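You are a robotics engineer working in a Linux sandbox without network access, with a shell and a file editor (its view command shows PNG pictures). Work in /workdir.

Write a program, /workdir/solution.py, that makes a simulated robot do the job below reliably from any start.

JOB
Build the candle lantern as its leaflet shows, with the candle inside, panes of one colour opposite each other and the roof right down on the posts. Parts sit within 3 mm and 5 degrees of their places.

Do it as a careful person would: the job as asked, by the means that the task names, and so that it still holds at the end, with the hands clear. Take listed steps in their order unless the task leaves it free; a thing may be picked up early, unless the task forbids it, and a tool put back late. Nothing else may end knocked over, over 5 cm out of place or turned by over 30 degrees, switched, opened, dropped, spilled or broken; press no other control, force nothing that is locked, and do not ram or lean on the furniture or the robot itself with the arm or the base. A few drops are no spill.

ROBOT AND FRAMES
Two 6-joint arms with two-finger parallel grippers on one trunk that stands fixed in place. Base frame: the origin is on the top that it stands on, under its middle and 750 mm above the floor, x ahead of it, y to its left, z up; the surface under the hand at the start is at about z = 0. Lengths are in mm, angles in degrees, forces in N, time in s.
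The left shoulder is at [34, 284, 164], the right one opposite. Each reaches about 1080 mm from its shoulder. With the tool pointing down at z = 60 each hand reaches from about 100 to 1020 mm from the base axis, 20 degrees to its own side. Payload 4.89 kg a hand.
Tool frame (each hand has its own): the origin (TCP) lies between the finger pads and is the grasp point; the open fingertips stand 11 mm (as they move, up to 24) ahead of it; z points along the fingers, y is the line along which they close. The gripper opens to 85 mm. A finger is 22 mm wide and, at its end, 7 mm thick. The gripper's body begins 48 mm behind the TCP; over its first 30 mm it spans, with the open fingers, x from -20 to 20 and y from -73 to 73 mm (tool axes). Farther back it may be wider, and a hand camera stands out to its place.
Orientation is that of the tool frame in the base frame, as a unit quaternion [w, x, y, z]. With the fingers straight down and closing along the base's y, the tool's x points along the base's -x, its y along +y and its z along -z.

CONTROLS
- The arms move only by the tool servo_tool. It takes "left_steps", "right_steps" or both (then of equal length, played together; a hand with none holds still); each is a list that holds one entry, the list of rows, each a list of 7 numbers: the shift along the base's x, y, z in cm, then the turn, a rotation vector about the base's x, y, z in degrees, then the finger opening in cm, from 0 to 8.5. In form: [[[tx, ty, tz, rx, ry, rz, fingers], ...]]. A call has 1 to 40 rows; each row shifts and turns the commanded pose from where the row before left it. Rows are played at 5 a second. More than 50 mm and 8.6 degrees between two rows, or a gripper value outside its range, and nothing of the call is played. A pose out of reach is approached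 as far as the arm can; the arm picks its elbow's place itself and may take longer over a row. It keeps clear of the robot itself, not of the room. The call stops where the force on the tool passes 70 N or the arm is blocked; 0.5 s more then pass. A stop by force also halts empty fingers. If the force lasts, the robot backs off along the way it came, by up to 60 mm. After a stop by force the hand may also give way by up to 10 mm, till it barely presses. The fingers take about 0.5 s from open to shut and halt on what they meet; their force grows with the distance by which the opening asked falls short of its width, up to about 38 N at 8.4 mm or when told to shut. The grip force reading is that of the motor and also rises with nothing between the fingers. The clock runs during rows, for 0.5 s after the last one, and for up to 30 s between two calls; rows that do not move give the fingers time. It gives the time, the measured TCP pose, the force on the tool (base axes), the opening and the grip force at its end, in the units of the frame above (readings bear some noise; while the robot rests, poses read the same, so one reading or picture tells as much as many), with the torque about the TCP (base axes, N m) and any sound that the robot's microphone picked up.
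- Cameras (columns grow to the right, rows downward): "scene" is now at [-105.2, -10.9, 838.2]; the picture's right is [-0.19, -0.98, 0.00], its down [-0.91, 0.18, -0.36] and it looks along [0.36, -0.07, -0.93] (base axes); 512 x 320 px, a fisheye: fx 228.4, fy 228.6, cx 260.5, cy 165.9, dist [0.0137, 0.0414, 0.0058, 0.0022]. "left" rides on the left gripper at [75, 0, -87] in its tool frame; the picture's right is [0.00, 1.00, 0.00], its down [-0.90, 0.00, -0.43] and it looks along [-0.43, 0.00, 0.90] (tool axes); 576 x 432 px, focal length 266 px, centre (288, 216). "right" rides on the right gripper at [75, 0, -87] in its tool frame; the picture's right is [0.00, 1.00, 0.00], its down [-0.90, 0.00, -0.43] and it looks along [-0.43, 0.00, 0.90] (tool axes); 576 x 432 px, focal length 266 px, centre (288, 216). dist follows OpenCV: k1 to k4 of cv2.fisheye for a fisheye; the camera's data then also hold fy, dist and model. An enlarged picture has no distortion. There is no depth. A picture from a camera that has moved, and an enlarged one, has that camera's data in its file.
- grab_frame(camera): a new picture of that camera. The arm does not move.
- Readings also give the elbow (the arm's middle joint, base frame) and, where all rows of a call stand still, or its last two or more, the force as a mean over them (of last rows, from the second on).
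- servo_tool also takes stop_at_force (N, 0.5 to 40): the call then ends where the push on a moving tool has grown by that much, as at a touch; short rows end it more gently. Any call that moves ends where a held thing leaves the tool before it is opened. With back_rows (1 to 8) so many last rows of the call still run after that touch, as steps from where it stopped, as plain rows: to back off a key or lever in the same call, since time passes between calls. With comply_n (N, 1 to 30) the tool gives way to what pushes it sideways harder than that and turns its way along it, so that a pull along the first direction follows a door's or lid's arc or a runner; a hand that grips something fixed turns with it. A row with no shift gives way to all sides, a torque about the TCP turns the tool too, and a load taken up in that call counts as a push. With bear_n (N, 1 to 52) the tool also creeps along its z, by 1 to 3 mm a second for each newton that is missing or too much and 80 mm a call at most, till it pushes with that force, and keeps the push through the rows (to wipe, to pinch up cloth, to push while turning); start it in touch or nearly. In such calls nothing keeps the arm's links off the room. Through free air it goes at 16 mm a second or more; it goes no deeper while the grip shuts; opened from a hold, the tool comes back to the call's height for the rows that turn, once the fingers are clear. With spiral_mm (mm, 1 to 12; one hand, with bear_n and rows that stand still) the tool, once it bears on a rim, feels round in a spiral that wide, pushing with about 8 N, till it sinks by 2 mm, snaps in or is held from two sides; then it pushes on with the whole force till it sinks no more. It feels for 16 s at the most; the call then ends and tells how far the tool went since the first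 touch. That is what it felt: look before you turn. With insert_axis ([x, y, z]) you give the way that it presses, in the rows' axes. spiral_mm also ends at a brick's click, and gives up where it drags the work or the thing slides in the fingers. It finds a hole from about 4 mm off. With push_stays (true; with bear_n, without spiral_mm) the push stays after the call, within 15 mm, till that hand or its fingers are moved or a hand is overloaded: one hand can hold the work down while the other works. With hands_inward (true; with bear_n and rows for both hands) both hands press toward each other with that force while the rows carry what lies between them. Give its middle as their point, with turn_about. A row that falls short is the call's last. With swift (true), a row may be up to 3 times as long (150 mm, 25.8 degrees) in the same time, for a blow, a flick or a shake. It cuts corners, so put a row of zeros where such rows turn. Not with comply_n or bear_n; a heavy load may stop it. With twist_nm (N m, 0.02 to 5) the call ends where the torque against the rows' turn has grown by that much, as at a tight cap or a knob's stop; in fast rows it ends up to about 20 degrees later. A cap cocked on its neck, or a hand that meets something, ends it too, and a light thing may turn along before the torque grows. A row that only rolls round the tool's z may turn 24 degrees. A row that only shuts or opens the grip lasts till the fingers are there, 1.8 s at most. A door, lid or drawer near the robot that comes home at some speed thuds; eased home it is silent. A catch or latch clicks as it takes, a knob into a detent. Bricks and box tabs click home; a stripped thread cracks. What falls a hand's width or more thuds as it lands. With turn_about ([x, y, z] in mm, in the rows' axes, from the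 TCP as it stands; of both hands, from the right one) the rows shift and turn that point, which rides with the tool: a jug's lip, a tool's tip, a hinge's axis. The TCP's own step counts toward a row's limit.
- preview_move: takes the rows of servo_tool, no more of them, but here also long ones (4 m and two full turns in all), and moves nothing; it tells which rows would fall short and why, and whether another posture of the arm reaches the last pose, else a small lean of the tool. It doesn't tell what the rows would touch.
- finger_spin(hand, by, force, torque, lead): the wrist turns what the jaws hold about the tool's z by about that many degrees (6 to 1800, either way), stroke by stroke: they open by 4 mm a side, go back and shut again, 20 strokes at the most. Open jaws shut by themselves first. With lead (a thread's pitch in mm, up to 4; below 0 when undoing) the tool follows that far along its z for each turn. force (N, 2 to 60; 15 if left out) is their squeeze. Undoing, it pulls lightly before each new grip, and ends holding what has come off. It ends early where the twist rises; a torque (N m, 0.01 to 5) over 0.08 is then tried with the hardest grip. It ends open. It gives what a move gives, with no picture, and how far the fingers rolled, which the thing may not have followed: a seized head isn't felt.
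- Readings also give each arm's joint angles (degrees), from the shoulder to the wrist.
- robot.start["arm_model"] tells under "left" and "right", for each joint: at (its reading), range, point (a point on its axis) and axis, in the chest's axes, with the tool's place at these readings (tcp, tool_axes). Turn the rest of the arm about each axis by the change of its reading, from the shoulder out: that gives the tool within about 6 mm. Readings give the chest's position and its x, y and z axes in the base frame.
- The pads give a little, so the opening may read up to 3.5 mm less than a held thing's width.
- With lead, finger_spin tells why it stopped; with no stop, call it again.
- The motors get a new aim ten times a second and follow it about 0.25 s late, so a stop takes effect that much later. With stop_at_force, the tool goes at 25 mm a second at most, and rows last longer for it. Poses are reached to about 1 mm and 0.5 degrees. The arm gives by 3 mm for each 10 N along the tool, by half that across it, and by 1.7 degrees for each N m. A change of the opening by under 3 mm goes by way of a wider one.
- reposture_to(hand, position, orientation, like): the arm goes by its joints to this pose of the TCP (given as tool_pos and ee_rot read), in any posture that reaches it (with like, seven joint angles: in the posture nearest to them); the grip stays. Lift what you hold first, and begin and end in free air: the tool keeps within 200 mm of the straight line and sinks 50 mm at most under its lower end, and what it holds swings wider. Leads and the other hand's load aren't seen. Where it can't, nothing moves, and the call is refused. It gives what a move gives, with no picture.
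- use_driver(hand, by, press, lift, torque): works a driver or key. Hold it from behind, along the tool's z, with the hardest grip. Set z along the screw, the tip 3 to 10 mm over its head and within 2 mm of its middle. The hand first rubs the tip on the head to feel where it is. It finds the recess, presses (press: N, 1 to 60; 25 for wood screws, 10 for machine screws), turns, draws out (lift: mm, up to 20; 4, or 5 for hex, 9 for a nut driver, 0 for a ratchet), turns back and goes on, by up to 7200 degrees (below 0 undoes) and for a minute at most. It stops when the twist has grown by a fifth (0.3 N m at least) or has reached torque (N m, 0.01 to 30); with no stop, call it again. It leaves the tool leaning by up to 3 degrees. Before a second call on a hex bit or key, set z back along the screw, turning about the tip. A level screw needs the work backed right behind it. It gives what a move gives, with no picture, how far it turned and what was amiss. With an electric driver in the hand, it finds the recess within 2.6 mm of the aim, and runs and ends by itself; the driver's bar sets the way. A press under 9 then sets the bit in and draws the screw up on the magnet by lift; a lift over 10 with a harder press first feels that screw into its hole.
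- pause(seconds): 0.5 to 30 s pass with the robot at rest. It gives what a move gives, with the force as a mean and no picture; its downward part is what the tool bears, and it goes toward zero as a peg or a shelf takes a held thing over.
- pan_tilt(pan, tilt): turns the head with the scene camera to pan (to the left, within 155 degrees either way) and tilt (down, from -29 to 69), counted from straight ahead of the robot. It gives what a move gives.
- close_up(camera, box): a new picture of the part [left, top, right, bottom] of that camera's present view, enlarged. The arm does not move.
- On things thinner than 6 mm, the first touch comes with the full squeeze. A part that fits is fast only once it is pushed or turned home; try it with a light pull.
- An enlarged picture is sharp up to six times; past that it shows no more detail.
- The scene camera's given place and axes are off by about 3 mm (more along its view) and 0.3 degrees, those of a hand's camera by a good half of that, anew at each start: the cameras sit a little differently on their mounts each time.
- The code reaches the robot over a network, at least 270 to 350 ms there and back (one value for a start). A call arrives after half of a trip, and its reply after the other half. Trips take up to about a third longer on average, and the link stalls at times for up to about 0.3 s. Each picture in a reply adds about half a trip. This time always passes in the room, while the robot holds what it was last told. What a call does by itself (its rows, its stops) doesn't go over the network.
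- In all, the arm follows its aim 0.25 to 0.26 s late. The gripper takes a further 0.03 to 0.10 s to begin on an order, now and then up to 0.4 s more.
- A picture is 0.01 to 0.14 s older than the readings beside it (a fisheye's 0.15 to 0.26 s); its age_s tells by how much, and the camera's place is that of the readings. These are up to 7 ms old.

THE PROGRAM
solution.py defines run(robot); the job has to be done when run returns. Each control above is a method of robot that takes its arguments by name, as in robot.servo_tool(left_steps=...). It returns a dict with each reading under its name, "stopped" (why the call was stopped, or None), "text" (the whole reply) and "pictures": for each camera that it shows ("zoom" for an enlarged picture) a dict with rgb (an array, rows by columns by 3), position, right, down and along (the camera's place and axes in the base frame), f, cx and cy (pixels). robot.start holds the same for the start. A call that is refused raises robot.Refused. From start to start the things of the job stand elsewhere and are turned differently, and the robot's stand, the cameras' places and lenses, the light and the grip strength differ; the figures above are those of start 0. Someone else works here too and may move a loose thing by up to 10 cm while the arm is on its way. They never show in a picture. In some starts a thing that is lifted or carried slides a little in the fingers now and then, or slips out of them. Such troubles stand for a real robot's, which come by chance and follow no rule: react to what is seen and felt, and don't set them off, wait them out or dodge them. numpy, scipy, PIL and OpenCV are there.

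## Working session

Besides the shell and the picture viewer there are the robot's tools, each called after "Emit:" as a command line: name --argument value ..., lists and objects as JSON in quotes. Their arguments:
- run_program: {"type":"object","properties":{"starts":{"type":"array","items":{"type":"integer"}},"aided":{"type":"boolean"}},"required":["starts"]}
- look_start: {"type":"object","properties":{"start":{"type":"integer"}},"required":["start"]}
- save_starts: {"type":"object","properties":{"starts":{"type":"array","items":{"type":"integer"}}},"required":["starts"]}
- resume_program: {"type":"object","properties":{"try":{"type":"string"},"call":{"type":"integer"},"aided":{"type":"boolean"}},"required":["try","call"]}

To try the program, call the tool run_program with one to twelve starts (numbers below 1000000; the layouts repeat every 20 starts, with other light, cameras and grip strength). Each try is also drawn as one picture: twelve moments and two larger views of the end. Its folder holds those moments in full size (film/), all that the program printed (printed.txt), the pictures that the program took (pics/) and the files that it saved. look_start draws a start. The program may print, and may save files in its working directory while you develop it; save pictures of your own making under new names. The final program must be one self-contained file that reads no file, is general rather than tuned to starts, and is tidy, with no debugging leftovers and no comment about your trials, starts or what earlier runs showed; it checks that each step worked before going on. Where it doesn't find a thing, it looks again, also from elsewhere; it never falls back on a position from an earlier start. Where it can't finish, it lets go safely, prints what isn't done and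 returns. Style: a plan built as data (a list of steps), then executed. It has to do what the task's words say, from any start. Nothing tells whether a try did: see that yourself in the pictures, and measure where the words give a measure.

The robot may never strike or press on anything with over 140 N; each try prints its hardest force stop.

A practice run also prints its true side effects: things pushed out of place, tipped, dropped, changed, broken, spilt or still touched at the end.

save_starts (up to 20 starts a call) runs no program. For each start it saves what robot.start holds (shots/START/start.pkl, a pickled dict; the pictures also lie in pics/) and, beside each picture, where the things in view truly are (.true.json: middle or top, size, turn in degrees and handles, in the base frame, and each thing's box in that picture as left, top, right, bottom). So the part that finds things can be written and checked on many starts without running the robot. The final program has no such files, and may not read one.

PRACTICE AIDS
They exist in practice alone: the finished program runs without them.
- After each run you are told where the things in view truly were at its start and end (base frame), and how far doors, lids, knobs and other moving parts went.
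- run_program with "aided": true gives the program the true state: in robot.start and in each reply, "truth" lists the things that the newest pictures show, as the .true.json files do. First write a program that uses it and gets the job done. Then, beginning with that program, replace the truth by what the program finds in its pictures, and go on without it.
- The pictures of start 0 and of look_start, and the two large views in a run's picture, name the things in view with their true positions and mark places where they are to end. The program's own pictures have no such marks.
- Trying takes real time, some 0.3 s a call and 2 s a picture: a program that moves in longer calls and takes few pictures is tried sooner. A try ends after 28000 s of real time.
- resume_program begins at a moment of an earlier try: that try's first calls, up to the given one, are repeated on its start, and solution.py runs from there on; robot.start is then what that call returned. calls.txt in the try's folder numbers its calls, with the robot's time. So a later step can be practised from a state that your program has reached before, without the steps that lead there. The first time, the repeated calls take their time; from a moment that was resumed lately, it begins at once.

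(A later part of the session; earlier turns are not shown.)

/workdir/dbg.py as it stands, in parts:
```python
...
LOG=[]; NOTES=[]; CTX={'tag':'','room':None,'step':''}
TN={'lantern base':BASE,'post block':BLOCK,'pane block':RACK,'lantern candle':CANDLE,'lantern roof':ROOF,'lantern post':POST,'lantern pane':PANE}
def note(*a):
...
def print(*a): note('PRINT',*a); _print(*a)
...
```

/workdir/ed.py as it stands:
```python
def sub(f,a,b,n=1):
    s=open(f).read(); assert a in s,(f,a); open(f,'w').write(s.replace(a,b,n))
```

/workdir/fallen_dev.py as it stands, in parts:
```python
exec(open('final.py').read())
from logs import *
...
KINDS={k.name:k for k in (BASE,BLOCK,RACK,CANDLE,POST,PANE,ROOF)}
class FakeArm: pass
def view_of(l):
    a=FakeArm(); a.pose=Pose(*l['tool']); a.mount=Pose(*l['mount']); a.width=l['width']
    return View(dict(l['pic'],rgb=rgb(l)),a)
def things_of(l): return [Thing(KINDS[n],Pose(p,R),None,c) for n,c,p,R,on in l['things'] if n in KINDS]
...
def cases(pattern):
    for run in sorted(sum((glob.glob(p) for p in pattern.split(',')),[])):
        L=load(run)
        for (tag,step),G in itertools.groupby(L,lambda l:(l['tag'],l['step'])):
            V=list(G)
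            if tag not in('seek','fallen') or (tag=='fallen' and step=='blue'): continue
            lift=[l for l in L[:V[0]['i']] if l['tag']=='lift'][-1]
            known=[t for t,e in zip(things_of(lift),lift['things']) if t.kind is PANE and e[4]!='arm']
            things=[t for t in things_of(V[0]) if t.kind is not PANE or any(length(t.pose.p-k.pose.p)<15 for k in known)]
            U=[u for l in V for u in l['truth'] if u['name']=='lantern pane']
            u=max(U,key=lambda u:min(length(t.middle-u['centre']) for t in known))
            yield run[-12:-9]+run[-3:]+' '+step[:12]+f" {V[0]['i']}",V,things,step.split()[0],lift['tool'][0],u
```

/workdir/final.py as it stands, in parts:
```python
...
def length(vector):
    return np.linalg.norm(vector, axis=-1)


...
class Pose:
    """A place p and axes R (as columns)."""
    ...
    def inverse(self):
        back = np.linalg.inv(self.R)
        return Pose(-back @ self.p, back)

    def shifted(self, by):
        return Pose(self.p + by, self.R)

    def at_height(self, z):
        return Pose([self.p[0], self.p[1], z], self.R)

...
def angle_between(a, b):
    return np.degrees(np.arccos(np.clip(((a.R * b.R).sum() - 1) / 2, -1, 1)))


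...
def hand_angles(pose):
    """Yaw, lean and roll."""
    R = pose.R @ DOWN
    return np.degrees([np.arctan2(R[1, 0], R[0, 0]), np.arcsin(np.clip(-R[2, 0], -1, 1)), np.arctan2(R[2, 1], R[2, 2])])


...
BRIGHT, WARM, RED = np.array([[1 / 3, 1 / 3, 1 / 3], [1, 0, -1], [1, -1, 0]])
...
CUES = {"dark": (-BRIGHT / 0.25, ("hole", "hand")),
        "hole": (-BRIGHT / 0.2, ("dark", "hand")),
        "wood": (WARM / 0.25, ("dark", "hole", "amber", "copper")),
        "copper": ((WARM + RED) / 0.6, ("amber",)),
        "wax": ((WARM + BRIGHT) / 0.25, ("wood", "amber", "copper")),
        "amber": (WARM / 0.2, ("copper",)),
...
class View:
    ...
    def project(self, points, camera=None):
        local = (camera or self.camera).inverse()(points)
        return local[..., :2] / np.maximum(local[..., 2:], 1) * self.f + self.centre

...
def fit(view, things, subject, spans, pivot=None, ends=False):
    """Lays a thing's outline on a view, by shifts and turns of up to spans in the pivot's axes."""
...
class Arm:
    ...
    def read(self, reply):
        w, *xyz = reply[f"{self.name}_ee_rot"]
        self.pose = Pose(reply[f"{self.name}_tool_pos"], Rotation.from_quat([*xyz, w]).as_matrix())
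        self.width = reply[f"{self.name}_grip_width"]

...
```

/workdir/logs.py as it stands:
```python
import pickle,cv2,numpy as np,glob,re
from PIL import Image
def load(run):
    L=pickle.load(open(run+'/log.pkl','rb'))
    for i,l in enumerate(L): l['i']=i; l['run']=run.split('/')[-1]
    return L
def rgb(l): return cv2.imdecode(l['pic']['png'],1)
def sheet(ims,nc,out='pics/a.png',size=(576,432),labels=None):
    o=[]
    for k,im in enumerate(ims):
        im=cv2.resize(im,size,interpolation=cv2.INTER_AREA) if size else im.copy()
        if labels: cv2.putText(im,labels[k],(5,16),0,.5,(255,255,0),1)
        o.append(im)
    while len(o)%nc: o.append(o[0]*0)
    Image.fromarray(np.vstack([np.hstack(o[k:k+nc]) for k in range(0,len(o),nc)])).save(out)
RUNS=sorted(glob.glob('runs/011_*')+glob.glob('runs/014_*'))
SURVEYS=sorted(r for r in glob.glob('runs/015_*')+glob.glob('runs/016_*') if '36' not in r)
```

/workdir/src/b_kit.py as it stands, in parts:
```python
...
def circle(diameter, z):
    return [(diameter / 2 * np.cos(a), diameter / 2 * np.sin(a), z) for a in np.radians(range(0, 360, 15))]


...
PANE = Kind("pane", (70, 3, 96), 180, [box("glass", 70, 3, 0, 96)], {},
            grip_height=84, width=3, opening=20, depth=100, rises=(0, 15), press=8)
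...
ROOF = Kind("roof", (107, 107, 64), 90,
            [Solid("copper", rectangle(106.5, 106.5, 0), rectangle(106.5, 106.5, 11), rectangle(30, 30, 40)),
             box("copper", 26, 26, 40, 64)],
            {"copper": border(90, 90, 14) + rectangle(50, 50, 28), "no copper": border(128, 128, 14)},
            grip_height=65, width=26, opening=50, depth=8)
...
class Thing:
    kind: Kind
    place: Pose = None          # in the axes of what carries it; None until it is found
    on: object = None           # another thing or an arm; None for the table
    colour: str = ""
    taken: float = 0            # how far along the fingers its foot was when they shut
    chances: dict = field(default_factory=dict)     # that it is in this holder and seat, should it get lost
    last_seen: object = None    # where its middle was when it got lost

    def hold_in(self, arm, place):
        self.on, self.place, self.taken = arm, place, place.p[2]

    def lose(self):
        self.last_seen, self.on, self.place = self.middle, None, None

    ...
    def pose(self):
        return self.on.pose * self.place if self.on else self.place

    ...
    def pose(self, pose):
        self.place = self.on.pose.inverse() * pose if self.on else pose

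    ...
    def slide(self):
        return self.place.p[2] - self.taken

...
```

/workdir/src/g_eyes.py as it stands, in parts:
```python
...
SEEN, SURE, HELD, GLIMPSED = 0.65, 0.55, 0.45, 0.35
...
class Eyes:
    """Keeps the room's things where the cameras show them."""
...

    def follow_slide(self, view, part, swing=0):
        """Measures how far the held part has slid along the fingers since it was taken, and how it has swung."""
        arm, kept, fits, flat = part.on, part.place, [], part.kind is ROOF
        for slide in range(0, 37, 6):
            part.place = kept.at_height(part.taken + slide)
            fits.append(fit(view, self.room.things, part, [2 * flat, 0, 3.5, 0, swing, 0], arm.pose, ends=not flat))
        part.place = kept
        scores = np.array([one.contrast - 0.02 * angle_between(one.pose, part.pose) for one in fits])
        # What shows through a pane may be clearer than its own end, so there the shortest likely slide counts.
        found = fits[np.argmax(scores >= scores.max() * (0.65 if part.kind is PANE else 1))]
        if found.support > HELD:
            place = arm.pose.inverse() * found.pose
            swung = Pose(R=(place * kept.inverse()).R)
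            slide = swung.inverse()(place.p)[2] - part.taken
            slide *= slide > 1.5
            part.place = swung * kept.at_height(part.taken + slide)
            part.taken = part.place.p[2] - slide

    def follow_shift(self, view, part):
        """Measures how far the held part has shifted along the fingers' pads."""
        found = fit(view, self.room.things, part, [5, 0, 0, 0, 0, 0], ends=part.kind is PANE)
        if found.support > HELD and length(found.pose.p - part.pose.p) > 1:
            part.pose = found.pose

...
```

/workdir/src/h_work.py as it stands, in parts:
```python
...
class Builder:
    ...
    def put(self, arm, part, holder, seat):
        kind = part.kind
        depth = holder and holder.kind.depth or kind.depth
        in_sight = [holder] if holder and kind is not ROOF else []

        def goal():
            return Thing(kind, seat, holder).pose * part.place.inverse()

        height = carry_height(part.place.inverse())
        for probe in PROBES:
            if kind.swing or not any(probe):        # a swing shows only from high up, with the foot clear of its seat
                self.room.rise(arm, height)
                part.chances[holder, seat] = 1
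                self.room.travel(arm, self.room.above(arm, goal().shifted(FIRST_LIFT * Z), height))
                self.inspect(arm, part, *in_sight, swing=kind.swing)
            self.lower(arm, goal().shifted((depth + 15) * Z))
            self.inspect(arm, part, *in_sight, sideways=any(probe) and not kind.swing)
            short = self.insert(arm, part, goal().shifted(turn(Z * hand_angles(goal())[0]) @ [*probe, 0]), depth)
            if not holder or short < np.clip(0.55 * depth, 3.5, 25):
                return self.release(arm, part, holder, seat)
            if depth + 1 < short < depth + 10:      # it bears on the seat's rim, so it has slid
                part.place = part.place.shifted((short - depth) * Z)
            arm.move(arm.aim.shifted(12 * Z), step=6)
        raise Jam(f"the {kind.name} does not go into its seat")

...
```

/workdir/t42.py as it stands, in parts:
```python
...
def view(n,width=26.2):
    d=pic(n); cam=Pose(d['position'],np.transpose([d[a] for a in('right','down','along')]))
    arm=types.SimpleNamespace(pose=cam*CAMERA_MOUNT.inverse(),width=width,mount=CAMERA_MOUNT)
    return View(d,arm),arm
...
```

```bash
cd /workdir; python3 - <<'E'
import glob,re,numpy as np
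for f in sorted(glob.glob('runs/*/notes.txt')):
    last=None
    for l in open(f):
        m=re.search(r'(slideL?) (\w+) lean (-?\d+) true \[([^\]]*)\] tilt (\d+) fit \[([^\]]*)\] ([\d.]+) used \[([^\]]*)\]',l)
        if 'TAKE' in l: last=None
        if m:
            v=np.array(m[4].split(),float); u=np.array(m[8].split(),float)
            if np.linalg.norm(v)>5 and np.linalg.norm(v)<60 and abs(int(m[3]))>=8:
                if last is not None and np.linalg.norm(v-last)<3: continue
                last=v
                print(f.split('/')[1],m[1],m[2],'lean',m[3],v,'ang',round(np.degrees(np.arctan2(-v[0],v[2]))),'tilt',m[5],'sup',m[7],'used',u)
E
```

```text
054_start310 slide candle lean 16 [-1.7 -0.3  5.3] ang 18 tilt 0 sup 0.9 used [-0.  3.]
054_start317 slideL pane lean 24 [-7.7 -0.4 17.9] ang 23 tilt 0 sup 1.0 used [-0.  12.5]
054_start321 slideL candle lean 32 [-13.9  -0.4  20.5] ang 34 tilt 1 sup 0.4 used [0. 0.]
```

```bash
cd /workdir; cat src/c_edges.py; python3 - <<'E'
from logs import *
L=load('runs/054_start321')
sheet([rgb(L[i]) for i in (11,12,13,17)],2)
E
```

```text
# ---------------------------------------------------------------- measuring by outlines

CAMERA_MOUNT = Pose([75, 0, -88], turn(-25.47 * Y) @ turn(90 * Z))
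MOUNT_DOUBT = np.array([2, 2, 2, 0.25, 0.25, 0.25])
WIDE_OPEN = 85.0
BRIGHT, WARM, RED = np.array([[1 / 3, 1 / 3, 1 / 3], [1, 0, -1], [1, -1, 0]])
# For each stuff: the mix of log colours that steps up by 1 or more at its outline, except against these.
CUES = {"dark": (-BRIGHT / 0.25, ("hole", "hand")),
        "hole": (-BRIGHT / 0.2, ("dark", "hand")),
        "wood": (WARM / 0.25, ("dark", "hole", "amber", "copper")),
        "copper": ((WARM + RED) / 0.6, ("amber",)),
        "wax": ((WARM + BRIGHT) / 0.25, ("wood", "amber", "copper")),
        "amber": (WARM / 0.2, ("copper",)),
        "blue": (-WARM / 0.2, ())}


def fingertip(opening):
    return 24 - 13 * (opening / WIDE_OPEN) ** 2


def gripper(opening):
    """The gripper's shape, in the tool's axes."""
    half, tip = opening / 2, fingertip(opening)
    finger = [(22, half, half + 7.5, tip), (23, half, half + 19, tip - 38)]
    links = [(39, half + 1, half + 16, tip - 44), (40, 6, 20, -82), (26, half + 18, half + 37, tip - 52),
             (26, 40, 62, -90)]
    solids = [Solid("hand", *(rectangle(wide, outer - inner, z, (0, side * (inner + outer) / 2))
                              for wide, inner, outer, z in rings)) for side in (1, -1) for rings in (finger, links)]
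    return Kind("gripper", (40, 146, 100), 180, solids + [box("hand", 75, 80, -140, -78)])


class View:
    """A picture and the camera that took it."""

    def __init__(self, picture, arm=None):
        self.logs = np.log(picture["rgb"].astype(np.float32) + 15)
        self.size = np.array(self.logs.shape[1::-1])
        self.f, self.centre = picture["f"], np.array([picture["cx"], picture["cy"]]) - 0.5
        self.camera = Pose(picture["position"], np.transpose([picture[axis] for axis in ("right", "down", "along")]))
        self.hand, self.slopes = [], {}
        if arm:
            self.tool, self.camera = arm.pose, arm.pose * arm.mount
            self.hand = [Thing(gripper(arm.width), arm.pose)]

    def project(self, points, camera=None):
        local = (camera or self.camera).inverse()(points)
        return local[..., :2] / np.maximum(local[..., 2:], 1) * self.f + self.centre

    def shows(self, pixels, margin=4):
        return ((pixels > margin) & (pixels < self.size - 1 - margin)).all(-1)

    def cast(self, pixels, things):
        """The distance and the stuff of what is seen at each pixel."""
        rays = unit(np.column_stack([(pixels - self.centre) / self.f, np.ones(len(pixels))])) @ self.camera.R.T
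        distances, stuffs = [np.full(len(pixels), 1e4)], ["table"]
        for thing in things + self.hand:
            pose = thing.pose
            eye, local = pose.inverse()(self.camera.p), rays @ pose.R
            for solid in thing.kind.solids:
                facing = solid.planes[:, :3] @ local.T + 1e-12
                reach = -(solid.planes[:, :3] @ eye + solid.planes[:, 3])[:, None] / facing
                enter, leave = np.where(facing < 0, reach, 0).max(0), np.where(facing > 0, reach, 1e4).min(0)
                distances.append(np.where(enter < leave, enter, np.inf))
                stuffs.append(thing.colour or solid.stuff)
        return np.min(distances, 0), np.array(stuffs)[np.argmin(distances, 0)]

    def steps(self, edges, pixels, blur):
        """The step in each edge point's cue, into its solid, at these pixels (trial, point, 2)."""
        found = np.zeros(pixels.shape[:2])
        for stuff in set(edges.stuffs):
            if (stuff, blur) not in self.slopes:
                cue = cv2.GaussianBlur(self.logs @ CUES[stuff][0].astype(np.float32), (0, 0), blur)
                slopes = [cv2.Scharr(cue, -1, *order) for order in ((1, 0), (0, 1))]
                self.slopes[stuff, blur] = np.dstack(slopes) * np.float32(np.hypot(blur, 1.2) * 2.5 / 32)
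            own = edges.stuffs == stuff
            slope = cv2.remap(self.slopes[stuff, blur], pixels[:, own].astype(np.float32), None, cv2.INTER_CUBIC)
            found[:, own] = -(slope * edges.normals[own]).sum(-1)
        return found


class Edges:
    """Points of a thing's outline, and of what stands on it, that a view should show."""

    def __init__(self, view, things, subject, ends=False):
        """With ends: only the outline's upper and lower end in the picture, and each counts as much."""
        points, normals, stuffs = [np.zeros((0, 3))], [np.zeros((0, 2))], []
        for thing in [subject] + [thing for thing in things if thing.on is subject and thing.kind is POST]:
            for solid in thing.kind.solids:
                stuff, corners = thing.colour or solid.stuff, thing.pose(solid.corners)
                if stuff not in CUES or view.camera.inverse()(corners)[:, 2].min() < 20:
                    continue
                pixels = view.project(corners)
                hull = cv2.convexHull(pixels.astype(np.float32), returnPoints=False)[:, 0]
                for a, b in zip(hull, np.roll(hull, -1)):
                    along = pixels[b] - pixels[a]
                    count = int(min(length(along), 400) / (3 if ends else 5) + 0.75)
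                    shares = (np.arange(count) + 0.5) / max(count, 1)
                    points.append(corners[a] + np.outer(shares, corners[b] - corners[a]))
                    normals.append(np.tile(unit(along)[::-1] * [1, -1], (count, 1)))
                    stuffs += [stuff] * count
        points, normals, stuffs = np.vstack(points), np.vstack(normals), np.array(stuffs, str)
        pixels = view.project(points)
        (_, distance), (inside, outside) = (np.split(part, 2) for part in
                                            view.cast(np.vstack([pixels - normals, pixels + 3 * normals]), things))
        keep = view.shows(pixels) & (inside == stuffs) & (outside != stuffs)
        keep &= distance > length(points - view.camera.p) - 10
        for stuff, (_, rivals) in CUES.items():
            keep &= (stuffs != stuff) | ~np.isin(outside, rivals)
        if ends:
            keep &= np.abs(normals[:, 1]) > 0.7
        self.view, self.normals, self.stuffs = view, normals[keep], stuffs[keep]
        group = (self.normals[:, 1] > 0).astype(int) * ends
        self.shares = 1 / np.bincount(group, minlength=1)[group] / max(len(set(group)), 1)
        self.points = subject.pose.inverse()(points[keep])
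        play = np.where(self.stuffs == "dark", 0.9, 0.4)        # the posts stand loosely in their sockets
        self.slack = np.maximum(1, play * view.f / length(points[keep] - view.camera.p))

    def match(self, pose, reach=3.0):
        """Finds the picture's edge next to each point, and how clear it is."""
        offsets = np.arange(-reach, reach + 0.01, 0.2)
        pixels = self.view.project(pose(self.points)) + np.outer(offsets, self.slack)[..., None] * self.normals
        steps = self.view.steps(self, pixels, 1.0)
        self.found = pixels[steps.argmax(0), np.arange(len(self.points))]
        self.strengths = np.maximum(steps.max(0), 0) * (np.abs(offsets[steps.argmax(0)]) < reach - 0.1)
        self.weights = np.minimum(self.strengths, 1)

    def misses(self, pose, camera=None):
        return ((self.view.project(pose(self.points), camera) - self.found) * self.normals).sum(1) / self.slack


@dataclass
class Fit:
    pose: Pose
    support: float = 0          # the share of the outline that is where it should be
    contrast: float = 0         # the same, with each point counted by how stark its edge is
    edges: Edges = None


def fit(view, things, subject, spans, pivot=None, ends=False):
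    """Lays a thing's outline on a view, by shifts and turns of up to spans in the pivot's axes."""
    kept, start = subject.place, subject.pose
    pivot = pivot or start
    axes = np.diag(np.array(spans, float))[np.nonzero(spans)]

    def pose_at(shares):
        return pivot.nudged(shares @ axes) * pivot.inverse() * start

    shares, scales, stride = np.zeros(len(axes)), np.ones(len(axes)), np.inf
    while True:
        subject.place = kept * start.inverse() * pose_at(shares)
        edges = Edges(view, things, subject, ends)
        subject.place = kept
        if len(edges.points) < (2 if ends else 12):
            return Fit(start)
        if stride <= 1.5:
            break
        pixels = view.project(pose_at(shares)(edges.points))
        drifts = np.array([view.project(pose_at(shares + axis)(edges.points)) - pixels for axis in np.diag(scales)])
        reaches = np.maximum(length(drifts).max(1), 1)
        stride = max(1, (np.prod(2 * reaches) * max(len(pixels), 30) / 150000) ** (1 / len(axes)))
        counts = np.ceil(reaches / stride).astype(int)
        grid = np.array(list(itertools.product(*(np.linspace(-1, 1, 2 * count + 1) for count in counts))))
        steps = view.steps(edges, pixels + np.tensordot(grid, drifts, 1), max(1, round(0.5 * stride)))
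        trials = shares + grid * scales
        scores = np.tanh(np.maximum(steps, -0.5) / 2.5) @ edges.shares - 0.08 * (trials ** 2).sum(1)
        shares = np.clip(trials[scores.argmax()], -2, 2)
        scales *= np.minimum(1.3 / counts, 0.7)
    worth = np.sqrt(edges.shares * min(len(edges.shares), 4 if ends else 100))
    for reach in (3.0, 2.0):
        edges.match(pose_at(shares), reach)
        shares = least_squares(lambda x: np.append(edges.misses(pose_at(x)) * edges.weights * worth, x), shares,
                               bounds=(-2.5, 2.5), loss="soft_l1", f_scale=0.7, xtol=1e-3).x
    pose = pose_at(shares)
    shares = edges.shares * (np.abs(edges.misses(pose)) < 1.5)
    return Fit(pose, (edges.weights > 0.5) @ shares, np.tanh(edges.strengths / 2.5) @ shares, edges)


def fit_freely(views, others, subject):
    """Draws a thing's outline to the nearest edges in all the views, by any shift and turn."""
    start, pivot, x = subject.pose, Pose(subject.middle), np.zeros(6)

    def pose_at(x):
        return pivot.nudged(8 * x) * pivot.inverse() * start

    def misses(x):
        pose = pose_at(x)
        return np.concatenate([x] + [edges.misses(pose) * edges.weights for edges in outlines])

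    for reach in (10, 7, 4, 3, 2):
        subject = replace(subject, place=pose_at(x), on=None)
        outlines = [Edges(view, others + [subject], subject) for view in views]
        outlines = [edges for edges in outlines if len(edges.points)]
        for edges in outlines:
            edges.match(subject.pose, reach)
        x = least_squares(misses, x, loss="cauchy", f_scale=reach / 3, xtol=1e-3).x
    strengths = np.concatenate([np.zeros(4)] + [edges.strengths * (np.abs(edges.misses(pose_at(x))) < 1.5)
                                                for edges in outlines])
    return Fit(pose_at(x), np.mean(strengths > 0.5))


def adjust_mount(mount, fits):
    """The camera's place on the tool, and the pose of a thing on the table, from fits of it in several views."""
    def pose_at(x):
        return fits[0].pose.at_height(0).nudged([x[6], x[7], 0, 0, 0, x[8]])

    def misses(x):
        return np.concatenate([x[:6] / MOUNT_DOUBT * 2] + [
            edges.misses(pose_at(x), edges.view.tool * mount.nudged(x[:6])) * edges.weights
            for edges in (one.edges for one in fits)])

    x = least_squares(misses, least_squares(misses, np.zeros(9)).x, loss="soft_l1", f_scale=0.7).x
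    return mount.nudged(x[:6]), pose_at(x)
```

View /workdir/pics/a.png

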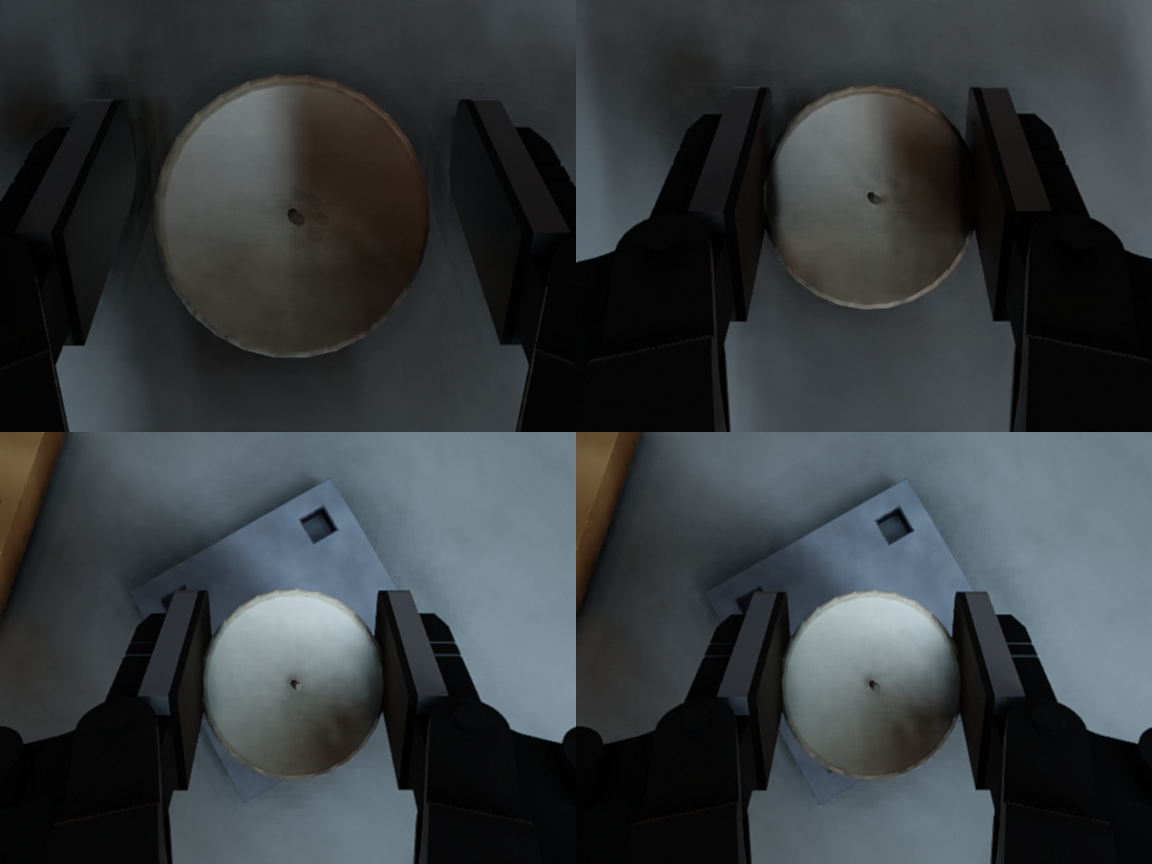

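```bash
cd /workdir; cat > t70.py <<'E'
exec(open('final.py').read())
from logs import *
TN={'candle':'lantern candle','roof':'lantern roof','post':'lantern post','pane':'lantern pane'}
for run in sorted(glob.glob('runs/*')):
    try: L=load(run)
    except Exception: continue
    prev=None
    for l in L:
        if not l.get('hand') or not l.get('truth') or l['tag'] not in('take','lift','put'): continue
        tool=Pose(*l['tool'])
        held=[t for t in l['things'] if t[4]=='arm']
        name=l['step'].replace('amber ','').replace('blue ','').split()[0]
        if name not in TN: continue
        c=[u for u in l['truth'] if u['name']==TN[name]]
        if not c: continue
        u=min(c,key=lambda u:length((np.array(u['centre'])-tool.p)*[1,1,.2]))
        loc=tool.inverse()(u['centre'])
        if prev and prev[0]==l['step'] and held and prev[2]==l['i']-1 and length(loc)<90 and length(prev[1])<70:
            d=loc-prev[1]; lean=hand_angles(tool)[1]
            if 4<length(d)<45 and abs(lean)>6: print(l['run'],l['i'],l['tag'],name,'lean',round(lean),d.round(1),'ang',round(np.degrees(np.arctan2(-d[0],d[2]))),'tilt',u['tilt'])
        prev=(l['step'],loc,l['i'])
E
python3 t70.py; ls runs | sed 's/_.*//' | sort -u | tr '\n' ' '
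```

```text
019_start117 14 put candle lean 8 [-1.  -0.3  5.6] ang 10 tilt 1
054_start310 13 put candle lean 16 [-2.  -1.   4.9] ang 22 tilt 0
054_start317 49 lift pane lean 24 [-7.8  0.3 18. ] ang 23 tilt 0
054_start321 12 lift candle lean 32 [-14.6   0.   20.7] ang 35 tilt 1
002 003 004 005 006 007 008 009 010 011 012 013 014 015 016 018 019 020 021 022 023 024 025 026 027 028 029 030 031 032 033 034 035 036 037 038 039 040 041 042 043 044 045 046 047 048 049 050 051 052 053 054 
```

```bash
cd /workdir; ls runs/*/log.pkl | wc -l; sed -i 's/and abs(lean)>6//' t70.py; python3 t70.py; grep -h "slide.* lean" runs/*/notes.txt | python3 -c "
import sys,re,numpy as np
for l in sys.stdin:
    m=re.search(r'(slideL?) (\w+) lean (-?\d+).*fit \[([^\]]*)\] ([\d.]+) used \[([^\]]*)\]',l)
    if m and abs(int(m[3]))>6 and (np.linalg.norm(np.array(m[6].split(),float))>3 or float(m[5])<.5): print(l.strip())
" | head -60
```

```text
150
018_start100 79 put pane lean -1 [ 0.7  0.4 15.7] ang -2 tilt 1
019_start110 14 put candle lean 0 [-0.5  1.  21.1] ang 1 tilt 0
019_start110 50 put pane lean 0 [-0.2 -0.6 17.2] ang 1 tilt 1
019_start110 62 put pane lean 0 [-0.1 -0.3 23.2] ang 0 tilt 0
019_start117 14 put candle lean 8 [-1.  -0.3  5.6] ang 10 tilt 1
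023_start101 62 lift pane lean 0 [ 1.3 -0.2 16.3] ang -5 tilt 0
023_start101 63 put pane lean 0 [0.1 0.2 9.9] ang -1 tilt 0
023_start101 70 put pane lean 0 [0.3 0.1 5.4] ang -3 tilt 0
023_start110 14 lift candle lean 0 [-0.5  0.2 25.3] ang 1 tilt 0
023_start110 22 put candle lean 0 [-0.1  0.1  4.3] ang 1 tilt 0
023_start110 23 put candle lean 0 [0.1 0.3 5.5] ang -1 tilt 0
023_start110 64 put pane lean 0 [-0.3 -0.7  5. ] ang 3 tilt 0
023_start111 35 lift post lean 0 [ 0.3  0.1 23.7] ang -1 tilt 0
023_start112 21 lift post lean 0 [ 1.2 -0.  24.4] ang -3 tilt 0
023_start118 55 put pane lean 1 [ 0.3 -0.3  6.4] ang -2 tilt 0
023_start123 61 lift pane lean 0 [-0.3  0.6 24.2] ang 1 tilt 1
023_start127 71 put pane lean 0 [-0.2  0.3  5.5] ang 2 tilt 0
024_start133 28 lift post lean 0 [ 0.1 -0.6  5.4] ang -1 tilt 0
024_start133 58 put pane lean 0 [-0.4 -0.2  6.1] ang 3 tilt 0
024_start133 63 lift pane lean 0 [-0.4  1.8 24.4] ang 1 tilt 0
024_start133 70 lift pane lean 0 [-0.7 -2.6 18.8] ang 2 tilt 0
024_start142 50 put pane lean 0 [ 0.1 -0.   5.8] ang -1 tilt 0
024_start143 70 lift pane lean 0 [-1.   0.3 23.5] ang 2 tilt 0
025_start121 82 put roof lean 0 [ 0.  -1.2  6.2] ang 0 tilt 0
025_start151 59 lift pane lean 0 [-0.7  0.3 17.8] ang 2 tilt 0
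025_start176 116 put pane lean 0 [ 5.2  1.1 -7.6] ang -145 tilt 43
026_start143 14 put candle lean 0 [-0.4  0.7  5.5] ang 4 tilt 0
026_start143 40 lift post lean 0 [-0.1 -0.8  7.7] ang 1 tilt 0
026_start143 47 lift pane lean 0 [ 0.5 -0.6 24.3] ang -1 tilt 0
026_start190 48 put pane lean 0 [0.3 0.3 4.1] ang -4 tilt 1
026_start190 62 put pane lean 0 [-0.6  0.2  5.3] ang 6 tilt 0
029_start143 62 put pane lean 0 [-0.2 -0.6  5.9] ang 2 tilt 0
029_start200 55 put pane lean -1 [0.4 0.  5.5] ang -4 tilt 1
029_start200 68 lift pane lean 0 [ 0.2 -0.2 18.1] ang -1 tilt 0
029_start201 60 lift pane lean 0 [ 2.2 -0.7 23.8] ang -5 tilt 0
029_start201 68 put pane lean 0 [ 0.5 -0.1  6.5] ang -5 tilt 0
029_start201 74 lift pane lean 0 [ 1.2  2.9 17.8] ang -4 tilt 0
029_start202 49 put pane lean 0 [-0.5 -0.9  4.4] ang 7 tilt 0
029_start206 63 put pane lean 0 [-0.5  1.1  7.4] ang 4 tilt 0
029_start206 70 put pane lean 0 [ 0.4 -0.1  6.7] ang -4 tilt 0
029_start212 20 put post lean 0 [-0.7 -0.2  5.3] ang 8 tilt 0
029_start212 69 put pane lean 0 [ 0.1 -0.1  4. ] ang -2 tilt 0
035_start224 76 put roof lean 0 [-0.4  0.   6.3] ang 4 tilt 1
035_start224 91 put roof lean 0 [ 0.5 -0.   6.6] ang -4 tilt 0
036_start224 14 put candle lean 0 [-0.4  0.4  4. ] ang 6 tilt 0
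036_start224 48 put pane lean 0 [-0.5 -0.7  6.4] ang 4 tilt 0
036_start224 79 put roof lean 0 [-0.5  0.3  4.7] ang 7 tilt 0
038_start241 81 put pane lean 1 [0.1 0.3 5.7] ang -1 tilt 1
041_start252 68 lift pane lean 0 [ 0.2  0.3 21.6] ang 0 tilt 0
049_start143 69 lift post lean 0 [-0.4  0.   7.8] ang 3 tilt 0
053_start304 19 lift post lean 0 [0.1 0.1 7.7] ang -1 tilt 1
053_start304 59 put pane lean 1 [-0.1 -0.1  4.8] ang 1 tilt 1
054_start310 13 put candle lean 16 [-2.  -1.   4.9] ang 22 tilt 0
054_start310 19 lift post lean 0 [-0.9 -0.5  4.4] ang 12 tilt 1
054_start317 49 lift pane lean 24 [-7.8  0.3 18. ] ang 23 tilt 0
054_start321 12 lift candle lean 32 [-14.6   0.   20.7] ang 35 tilt 1
[49 t=401]  slideL pane lean 24 true [-7.7 -0.4 17.9] tilt 0 fit [-0.  12.5] 1.0 used [-0.  12.5] w 2.9
[12 t=92]  slideL candle lean 32 true [-13.9  -0.4  20.5] tilt 1 fit [-0.   8.8] 0.4 used [0. 0.] w 39.0
[13 t=98]  slide candle lean 32 true [-14.5  -0.5  20.8] tilt 1 fit [ 0.  -2.9] 0.4 used [0. 0.] w 39.0
[17 t=125]  slide candle lean 32 true [-13.3  -0.5  21.4] tilt 1 fit [-0.  -2.9] 0.4 used [0. 0.] w 39.0
[21 t=150]  slide candle lean 32 true [-14.1  -0.2  21.2] tilt 1 fit [ 0.  -2.9] 0.4 used [0. 0.] w 39.0
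[25 t=177]  slide candle lean 32 true [-13.3  -0.4  21. ] tilt 1 fit [ 0.  -2.8] 0.4 used [0. 0.] w 39.0
[29 t=203]  slide candle lean 32 true [-13.6   0.2  20.7] tilt 0 fit [-0.  -2.9] 0.4 used [0. 0.] w 39.0
[33 t=229]  slide candle lean 32 true [-14.2  -0.5  23. ] tilt 1 fit [-0.  -3.4] 0.3 used [0. 0.] w 39.0
[34 t=246]  slide candle lean 32 true [-14.7  -0.   23.3] tilt 0 fit [-0.   9.2] 0.3 used [0. 0.] w 39.0
```

```bash
cd /workdir; cp -r src src_054; python3 - <<'E'
from ed import sub
sub('src/b_kit.py','''    taken: float = 0            # how far along the fingers its foot was when they shut
''','''    taken: float = 0            # how high above its foot the fingers shut on it
''')
sub('src/b_kit.py','''arm, place, place.p[2]
''','''arm, place, place.inverse().p[2]

    def slide_by(self, distance):
        self.place = self.place * Pose(-distance * Z)
''')
sub('src/b_kit.py','''        return self.place.p[2] - self.taken''','''        return self.place.inverse().p[2] - self.taken''')
s=open('src/g_eyes.py').read()
a=s.index('    def follow_slide'); b=s.index('    def follow_shift')
s=s[:a]+'''    def follow_slide(self, view, part, swing=0):
        """Measures how far the held part has slid down in the fingers since it was taken, and how it has swung."""
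        arm, kept, fits, flat = part.on, part.place, [], part.kind is ROOF
        pivot = Pose(arm.pose.p, part.pose.R)
        for slide in range(0, 37, 6):
            part.slide_by(slide - part.slide)
            fits.append(fit(view, self.room.things, part, [2 * flat, 0, 3.5, 0, swing, 0], pivot, ends=not flat))
        part.place = kept
        scores = np.array([one.contrast - 0.02 * angle_between(one.pose, part.pose) for one in fits])
        # What shows through a pane may be clearer than its own end, so there the shortest likely slide counts.
        found = fits[np.argmax(scores >= scores.max() * (0.65 if part.kind is PANE else 1))]
        if found.support > HELD:
            hold = found.pose.inverse() * arm.pose
            slide = hold.p[2] - part.taken
            part.place = Pose(kept.inverse().p, hold.R).at_height(part.taken + slide * (slide > 1.5)).inverse()

'''+s[b:]
open('src/g_eyes.py','w').write(s)
sub('src/h_work.py','part.place = part.place.shifted((short - depth) * Z)','part.slide_by(short - depth)')
E
./mk.sh; cat fallen_dev.py | head -50; cat x_short.py x_drop.py | head -50
```

```text
 1628 10213 83266 final.py
exec(open('final.py').read())
from logs import *
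import time,sys
KINDS={k.name:k for k in (BASE,BLOCK,RACK,CANDLE,POST,PANE,ROOF)}
class FakeArm: pass
def view_of(l):
    a=FakeArm(); a.pose=Pose(*l['tool']); a.mount=Pose(*l['mount']); a.width=l['width']
    return View(dict(l['pic'],rgb=rgb(l)),a)
def things_of(l): return [Thing(KINDS[n],Pose(p,R),None,c) for n,c,p,R,on in l['things'] if n in KINDS]
def draw(im,view,thing,col):
    px=view.project(thing.corners)
    for a,b in [(0,1),(1,2),(2,3),(3,0),(4,5),(5,6),(6,7),(7,4),(0,4),(1,5),(2,6),(3,7)]:
        cv2.line(im,tuple((px[a]*16).astype(int)),tuple((px[b]*16).astype(int)),col,1,cv2.LINE_AA,4)
    return im
def cases(pattern):
    for run in sorted(sum((glob.glob(p) for p in pattern.split(',')),[])):
        L=load(run)
        for (tag,step),G in itertools.groupby(L,lambda l:(l['tag'],l['step'])):
            V=list(G)
            if tag not in('seek','fallen') or (tag=='fallen' and step=='blue'): continue
            lift=[l for l in L[:V[0]['i']] if l['tag']=='lift'][-1]
            known=[t for t,e in zip(things_of(lift),lift['things']) if t.kind is PANE and e[4]!='arm']
            things=[t for t in things_of(V[0]) if t.kind is not PANE or any(length(t.pose.p-k.pose.p)<15 for k in known)]
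            U=[u for l in V for u in l['truth'] if u['name']=='lantern pane']
            u=max(U,key=lambda u:min(length(t.middle-u['centre']) for t in known))
            yield run[-12:-9]+run[-3:]+' '+step[:12]+f" {V[0]['i']}",V,things,step.split()[0],lift['tool'][0],u
PLAN[:] = PLAN[:5]
ATTEMPTS = 2
# test: a part is lost at its holder, or in its seat in the lantern
SEEN_EV=set()
def once(key):
    if key in SEEN_EV: return False
    SEEN_EV.add(key); return True
def lose(arm,part):
    arm.set_fingers(part.kind.opening); arm.move(arm.aim.shifted(55*Z),step=15); arm.set_fingers(0); note('LOSE',part.kind.name)
_lift=Builder.lift
def lift(s,arm,part):
    step=CTX['step']
    if step.startswith(('candle','post 2','amber pane 1','blue pane 2')) and once('l'+step): lose(arm,part)
    _lift(s,arm,part)
Builder.lift=lift
_rel=Builder.release
def rel(arm,part,holder,seat):
    step=CTX['step']
    if holder and holder.kind is BASE and step.startswith(('candle','post 3','amber pane 2','blue pane 1','roof')) and once('r'+step):
        lose(arm,part); raise Trouble('forced loss in the lantern')
    _rel(arm,part,holder,seat)
Builder.release=staticmethod(rel)
```

```bash
cd /workdir; cat > t71.py <<'E'
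exec(open('fallen_dev.py').read())
from multiprocessing import Pool
TN={'candle':'lantern candle','roof':'lantern roof','post':'lantern post','pane':'lantern pane'}
def one(run):
    out=[]
    try: L=load(run)
    except Exception: return out
    place=None
    for l in L:
        if l['tag'] not in('lift','put') or not l.get('truth'):
            place=None; continue
        try: T=things_of(l)
        except Exception: continue
        E=[e for e in l['things'] if e[0] in KINDS]
        H=[t for t,e in zip(T,E) if e[4]=='arm']
        if not H: continue
        part=H[0]; view=view_of(l); arm=FakeArm(); arm.pose=Pose(*l['tool'])
        if l['tag']=='lift': place=arm.pose.inverse()*part.pose
        if place is None: continue
        lean=hand_angles(arm.pose)[1]
        part.hold_in(arm,place)
        c=[u for u in l['truth'] if u['name']==TN[part.kind.name]]
        if not c: continue
        u=min(c,key=lambda u:length(u['centre']-part.middle)); true=(part.middle-u['centre'])[2]
        if length((part.middle-u['centre'])[:2])>15: continue
        if abs(lean)<4 and true<4: continue
        e=Eyes.__new__(Eyes); e.room=FakeArm(); e.room.things=T
        e.follow_slide(view,part)
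        out.append((l['run'],l['i'],l['tag'],part.kind.name,round(lean),round(true,1),round(part.slide,1)))
    return out
with Pool(4) as p: R=sum(p.map(one,sorted(glob.glob(sys.argv[1]))),[])
print(len(R))
for r in R:
    if abs(r[-1]-r[-2])>3 or (r[-2]>4 and r[4]): print(*r)
import collections
print(collections.Counter((r[3],r[4]) for r in R))
E
nproc; time python3 t71.py 'runs/0[2-5]*'
```

```text
2
236
023_start101 64 put pane 0 25.8 29.4
023_start118 55 put pane 1 6.3 7.0
023_start123 62 put pane 1 24.0 26.5
024_start133 29 put post -1 4.9 3.2
024_start142 50 put pane 0 5.8 2.1
024_start142 51 put pane 0 6.2 2.5
029_start200 55 put pane -1 5.4 5.3
029_start201 14 put candle 32 -0.8 17.4
029_start206 63 put pane 0 7.5 3.5
036_start224 80 put roof -1 4.1 2.5
038_start241 81 put pane 1 6.2 4.9
041_start252 27 put post 1 4.4 4.3
049_start202 38 put post -1 5.2 3.0
049_start202 39 put post -1 7.0 5.4
053_start304 20 put post -1 6.9 6.6
053_start304 59 put pane 1 5.2 1.9
054_start310 13 put candle 16 5.6 4.4
054_start310 14 put candle 16 5.6 4.3
054_start317 49 lift pane 24 19.5 20.0
054_start321 12 lift candle 32 24.7 22.3
054_start321 13 put candle 32 25.3 0.0
Counter({('pane', 0): 41, ('candle', 8): 26, ('pane', 8): 25, ('candle', 32): 22, ('post', 0): 21, ('pane', -8): 16, ('roof', 16): 13, ('pane', 24): 11, ('candle', 16): 11, ('roof', 0): 10, ('roof', 24): 10, ('candle', 7): 4, ('pane', 1): 4, ('post', -1): 4, ('candle', 0): 3, ('candle', 33): 2, ('roof', 25): 2, ('pane', -32): 2, ('pane', -9): 2, ('candle', 31): 1, ('pane', -33): 1, ('pane', 7): 1, ('pane', -1): 1, ('pane', 9): 1, ('roof', -1): 1, ('post', 1): 1})
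real	0m19.597s
user	0m35.152s
sys	0m2.677s
```

```bash
cd /workdir; cat > t72.py <<'E'
exec(open('fallen_dev.py').read())
ims=[]
for run,i0,i in (('029_start201',13,14),('054_start321',12,13),('054_start321',12,12),('054_start321',12,33)):
    L=load('runs/'+run)
    i0=max(l['i'] for l in L[:i+1] if l['tag']=='lift')
    def held(l):
        T=things_of(l); return T,[t for t,e in zip(T,l['things']) if e[4]=='arm'][0]
    place=Pose(*L[i0]['tool']).inverse()*held(L[i0])[1].pose
    l=L[i]; T,part=held(l); arm=FakeArm(); arm.pose=Pose(*l['tool']); part.hold_in(arm,place); view=view_of(l)
    im=rgb(l).copy()
    for ends in (True,False):
        o=[]
        for s in range(0,37,6):
            part.slide_by(s-part.slide); f=fit(view,T,part,[0,0,3.5,0,0,0],Pose(arm.pose.p,part.pose.R),ends=ends)
            o.append((round((f.pose.inverse()*arm.pose).p[2]-part.taken),round(float(f.support),2),round(float(f.contrast),2)))
            if not ends and s in(0,24):
                for p in view.project(part.pose(f.edges.points)): cv2.circle(im,tuple(p.astype(int)),1,(255,0,0) if s else (0,255,0),-1)
        print(run,i,ends,o)
    ims.append(im)
sheet(ims,2)
E
python3 t72.py
```

```text
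029_start201 14 True [(-1, 0.36, 0.22), (8, 0.33, 0.31), (14, 0.52, 0.45), (17, 0.57, 0.47), (23, 0.44, 0.38), (28, 0.38, 0.32), (35, 0.2, 0.21)]
029_start201 14 False [(-1, 0.51, 0.39), (5, 0.26, 0.26), (11, 0.24, 0.24), (17, 0.3, 0.25), (22, 0.27, 0.22), (27, 0.19, 0.15), (34, 0.1, 0.11)]
054_start321 13 True [(0, 0.01, 0.01), (6, 0.0, 0.01), (14, 0.04, 0.02), (23, 0.45, 0.26), (23, 0.45, 0.26), (31, 0.26, 0.18), (37, 0.42, 0.33)]
054_start321 13 False [(0, 0.23, 0.2), (4, 0.21, 0.19), (13, 0.06, 0.05), (20, 0.21, 0.15), (27, 0.37, 0.28), (29, 0.35, 0.27), (34, 0.39, 0.3)]
054_start321 12 True [(0, 0.0, 0.01), (6, 0.0, 0.0), (14, 0.0, 0.0), (22, 0.65, 0.53), (22, 0.65, 0.53), (33, 0.4, 0.33), (37, 0.45, 0.38)]
054_start321 12 False [(0, 0.21, 0.16), (4, 0.21, 0.15), (11, 0.06, 0.04), (22, 0.5, 0.37), (22, 0.5, 0.37), (32, 0.45, 0.32), (38, 0.45, 0.36)]
054_start321 33 True [(0, 0.01, 0.02), (6, 0.0, 0.01), (12, 0.03, 0.01), (20, 0.0, 0.02), (24, 0.33, 0.18), (31, 0.16, 0.11), (38, 0.22, 0.18)]
054_start321 33 False [(0, 0.22, 0.2), (4, 0.21, 0.19), (14, 0.1, 0.07), (19, 0.06, 0.06), (24, 0.29, 0.18), (32, 0.29, 0.23), (35, 0.32, 0.25)]
```

View /workdir/pics/a.png

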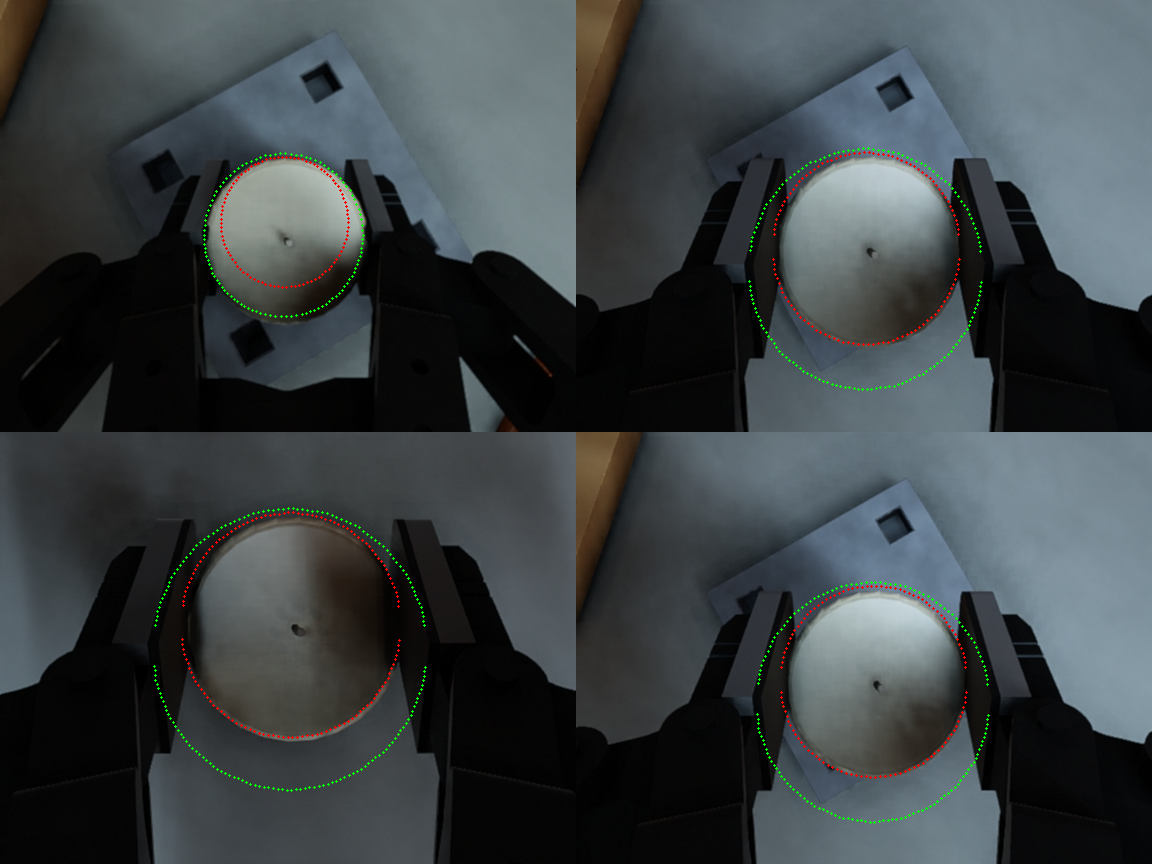

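```bash
cd /workdir; cat > t73.py <<'E'
exec(open('fallen_dev.py').read())
from multiprocessing import Pool
import pickle
def one(run):
    out=[]
    try: L=load(run)
    except Exception: return out
    place=None
    for l in L:
        if l['tag'] not in('lift','put') or not l['step'].startswith('candle'):
            place=None; continue
        T=things_of(l); E=[e for e in l['things'] if e[0] in KINDS]
        H=[t for t,e in zip(T,E) if e[4]=='arm']
        if not H: continue
        part=H[0]; arm=FakeArm(); arm.pose=Pose(*l['tool'])
        if l['tag']=='lift': place=arm.pose.inverse()*part.pose
        if place is None: continue
        lean=hand_angles(arm.pose)[1]
        part.hold_in(arm,place)
        c=[u for u in l['truth'] if u['name']=='lantern candle']
        true=(part.middle-c[0]['centre'])[2] if c else None
        res={}
        for name,cue in (('wb',(WARM+BRIGHT)/.25),('w.4b',(WARM+.4*BRIGHT)/.2),('w',WARM/.15)):
            CUES['wax']=(cue,CUES['wax'][1]); view=view_of(l); o=[]
            for s in range(-12,37,6):
                part.slide_by(s-part.slide); f=fit(view,T,part,[0,0,3.5,0,0,0],Pose(arm.pose.p,part.pose.R),ends=True)
                o.append(((f.pose.inverse()*arm.pose).p[2]-part.taken,f.support,f.contrast))
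            res[name]=np.array(o)
        out.append((l['run'],l['i'],l['tag'],round(lean),true,res))
    return out
with Pool(2) as p: R=sum(p.map(one,sorted(glob.glob('runs/0[2-5]*'))),[])
pickle.dump(R,open('cand.pkl','wb')); print(len(R))
E
time python3 t73.py; cat > t74.py <<'E'
import pickle,numpy as np,collections
R=pickle.load(open('cand.pkl','rb'))
print(collections.Counter(8*round(r[3]/8) for r in R))
for name in R[0][-1]:
  for fac in (1,.65,.5,.35):
    bad=[[],[]]; low=0
    for r in R:
        for k,first in enumerate((2,0)):
            o=r[-1][name][first:]; f=o[np.argmax(o[:,2]>=fac*o[:,2].max())]
            t=r[4] or 0
            low+=f[1]<=.45
            if abs(f[0]-t)>4: bad[k].append((r[0][:3]+r[0][-3:],r[1],r[3],round(t),round(f[0]),round(f[1],2)))
    print(name,fac,'low',low,len(bad[0]),len(bad[1]),[tuple(map(str,b)) for b in bad[0]][:0])
    if fac==.65: print('   ',*[' '.join(map(str,b))+';' for b in bad[0]])
E
python3 t74.py
```

```text
260
Counter({0: 194, 8: 30, 32: 25, 16: 11})
wb 1 low 4 2 6 []
wb 0.65 low 21 1 23 []
    029201 14 32 -1 8 0.33;
wb 0.5 low 29 1 29 []
wb 0.35 low 51 0 47 []
w.4b 1 low 4 1 5 []
w.4b 0.65 low 14 1 21 []
    029201 14 32 -1 8 0.35;
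w.4b 0.5 low 22 0 27 []
w.4b 0.35 low 36 0 37 []
w 1 low 4 0 0 []
w 0.65 low 9 0 7 []
   
w 0.5 low 18 0 23 []
w 0.35 low 31 0 33 []
real	0m41.773s
user	1m10.587s
sys	0m1.622s
```

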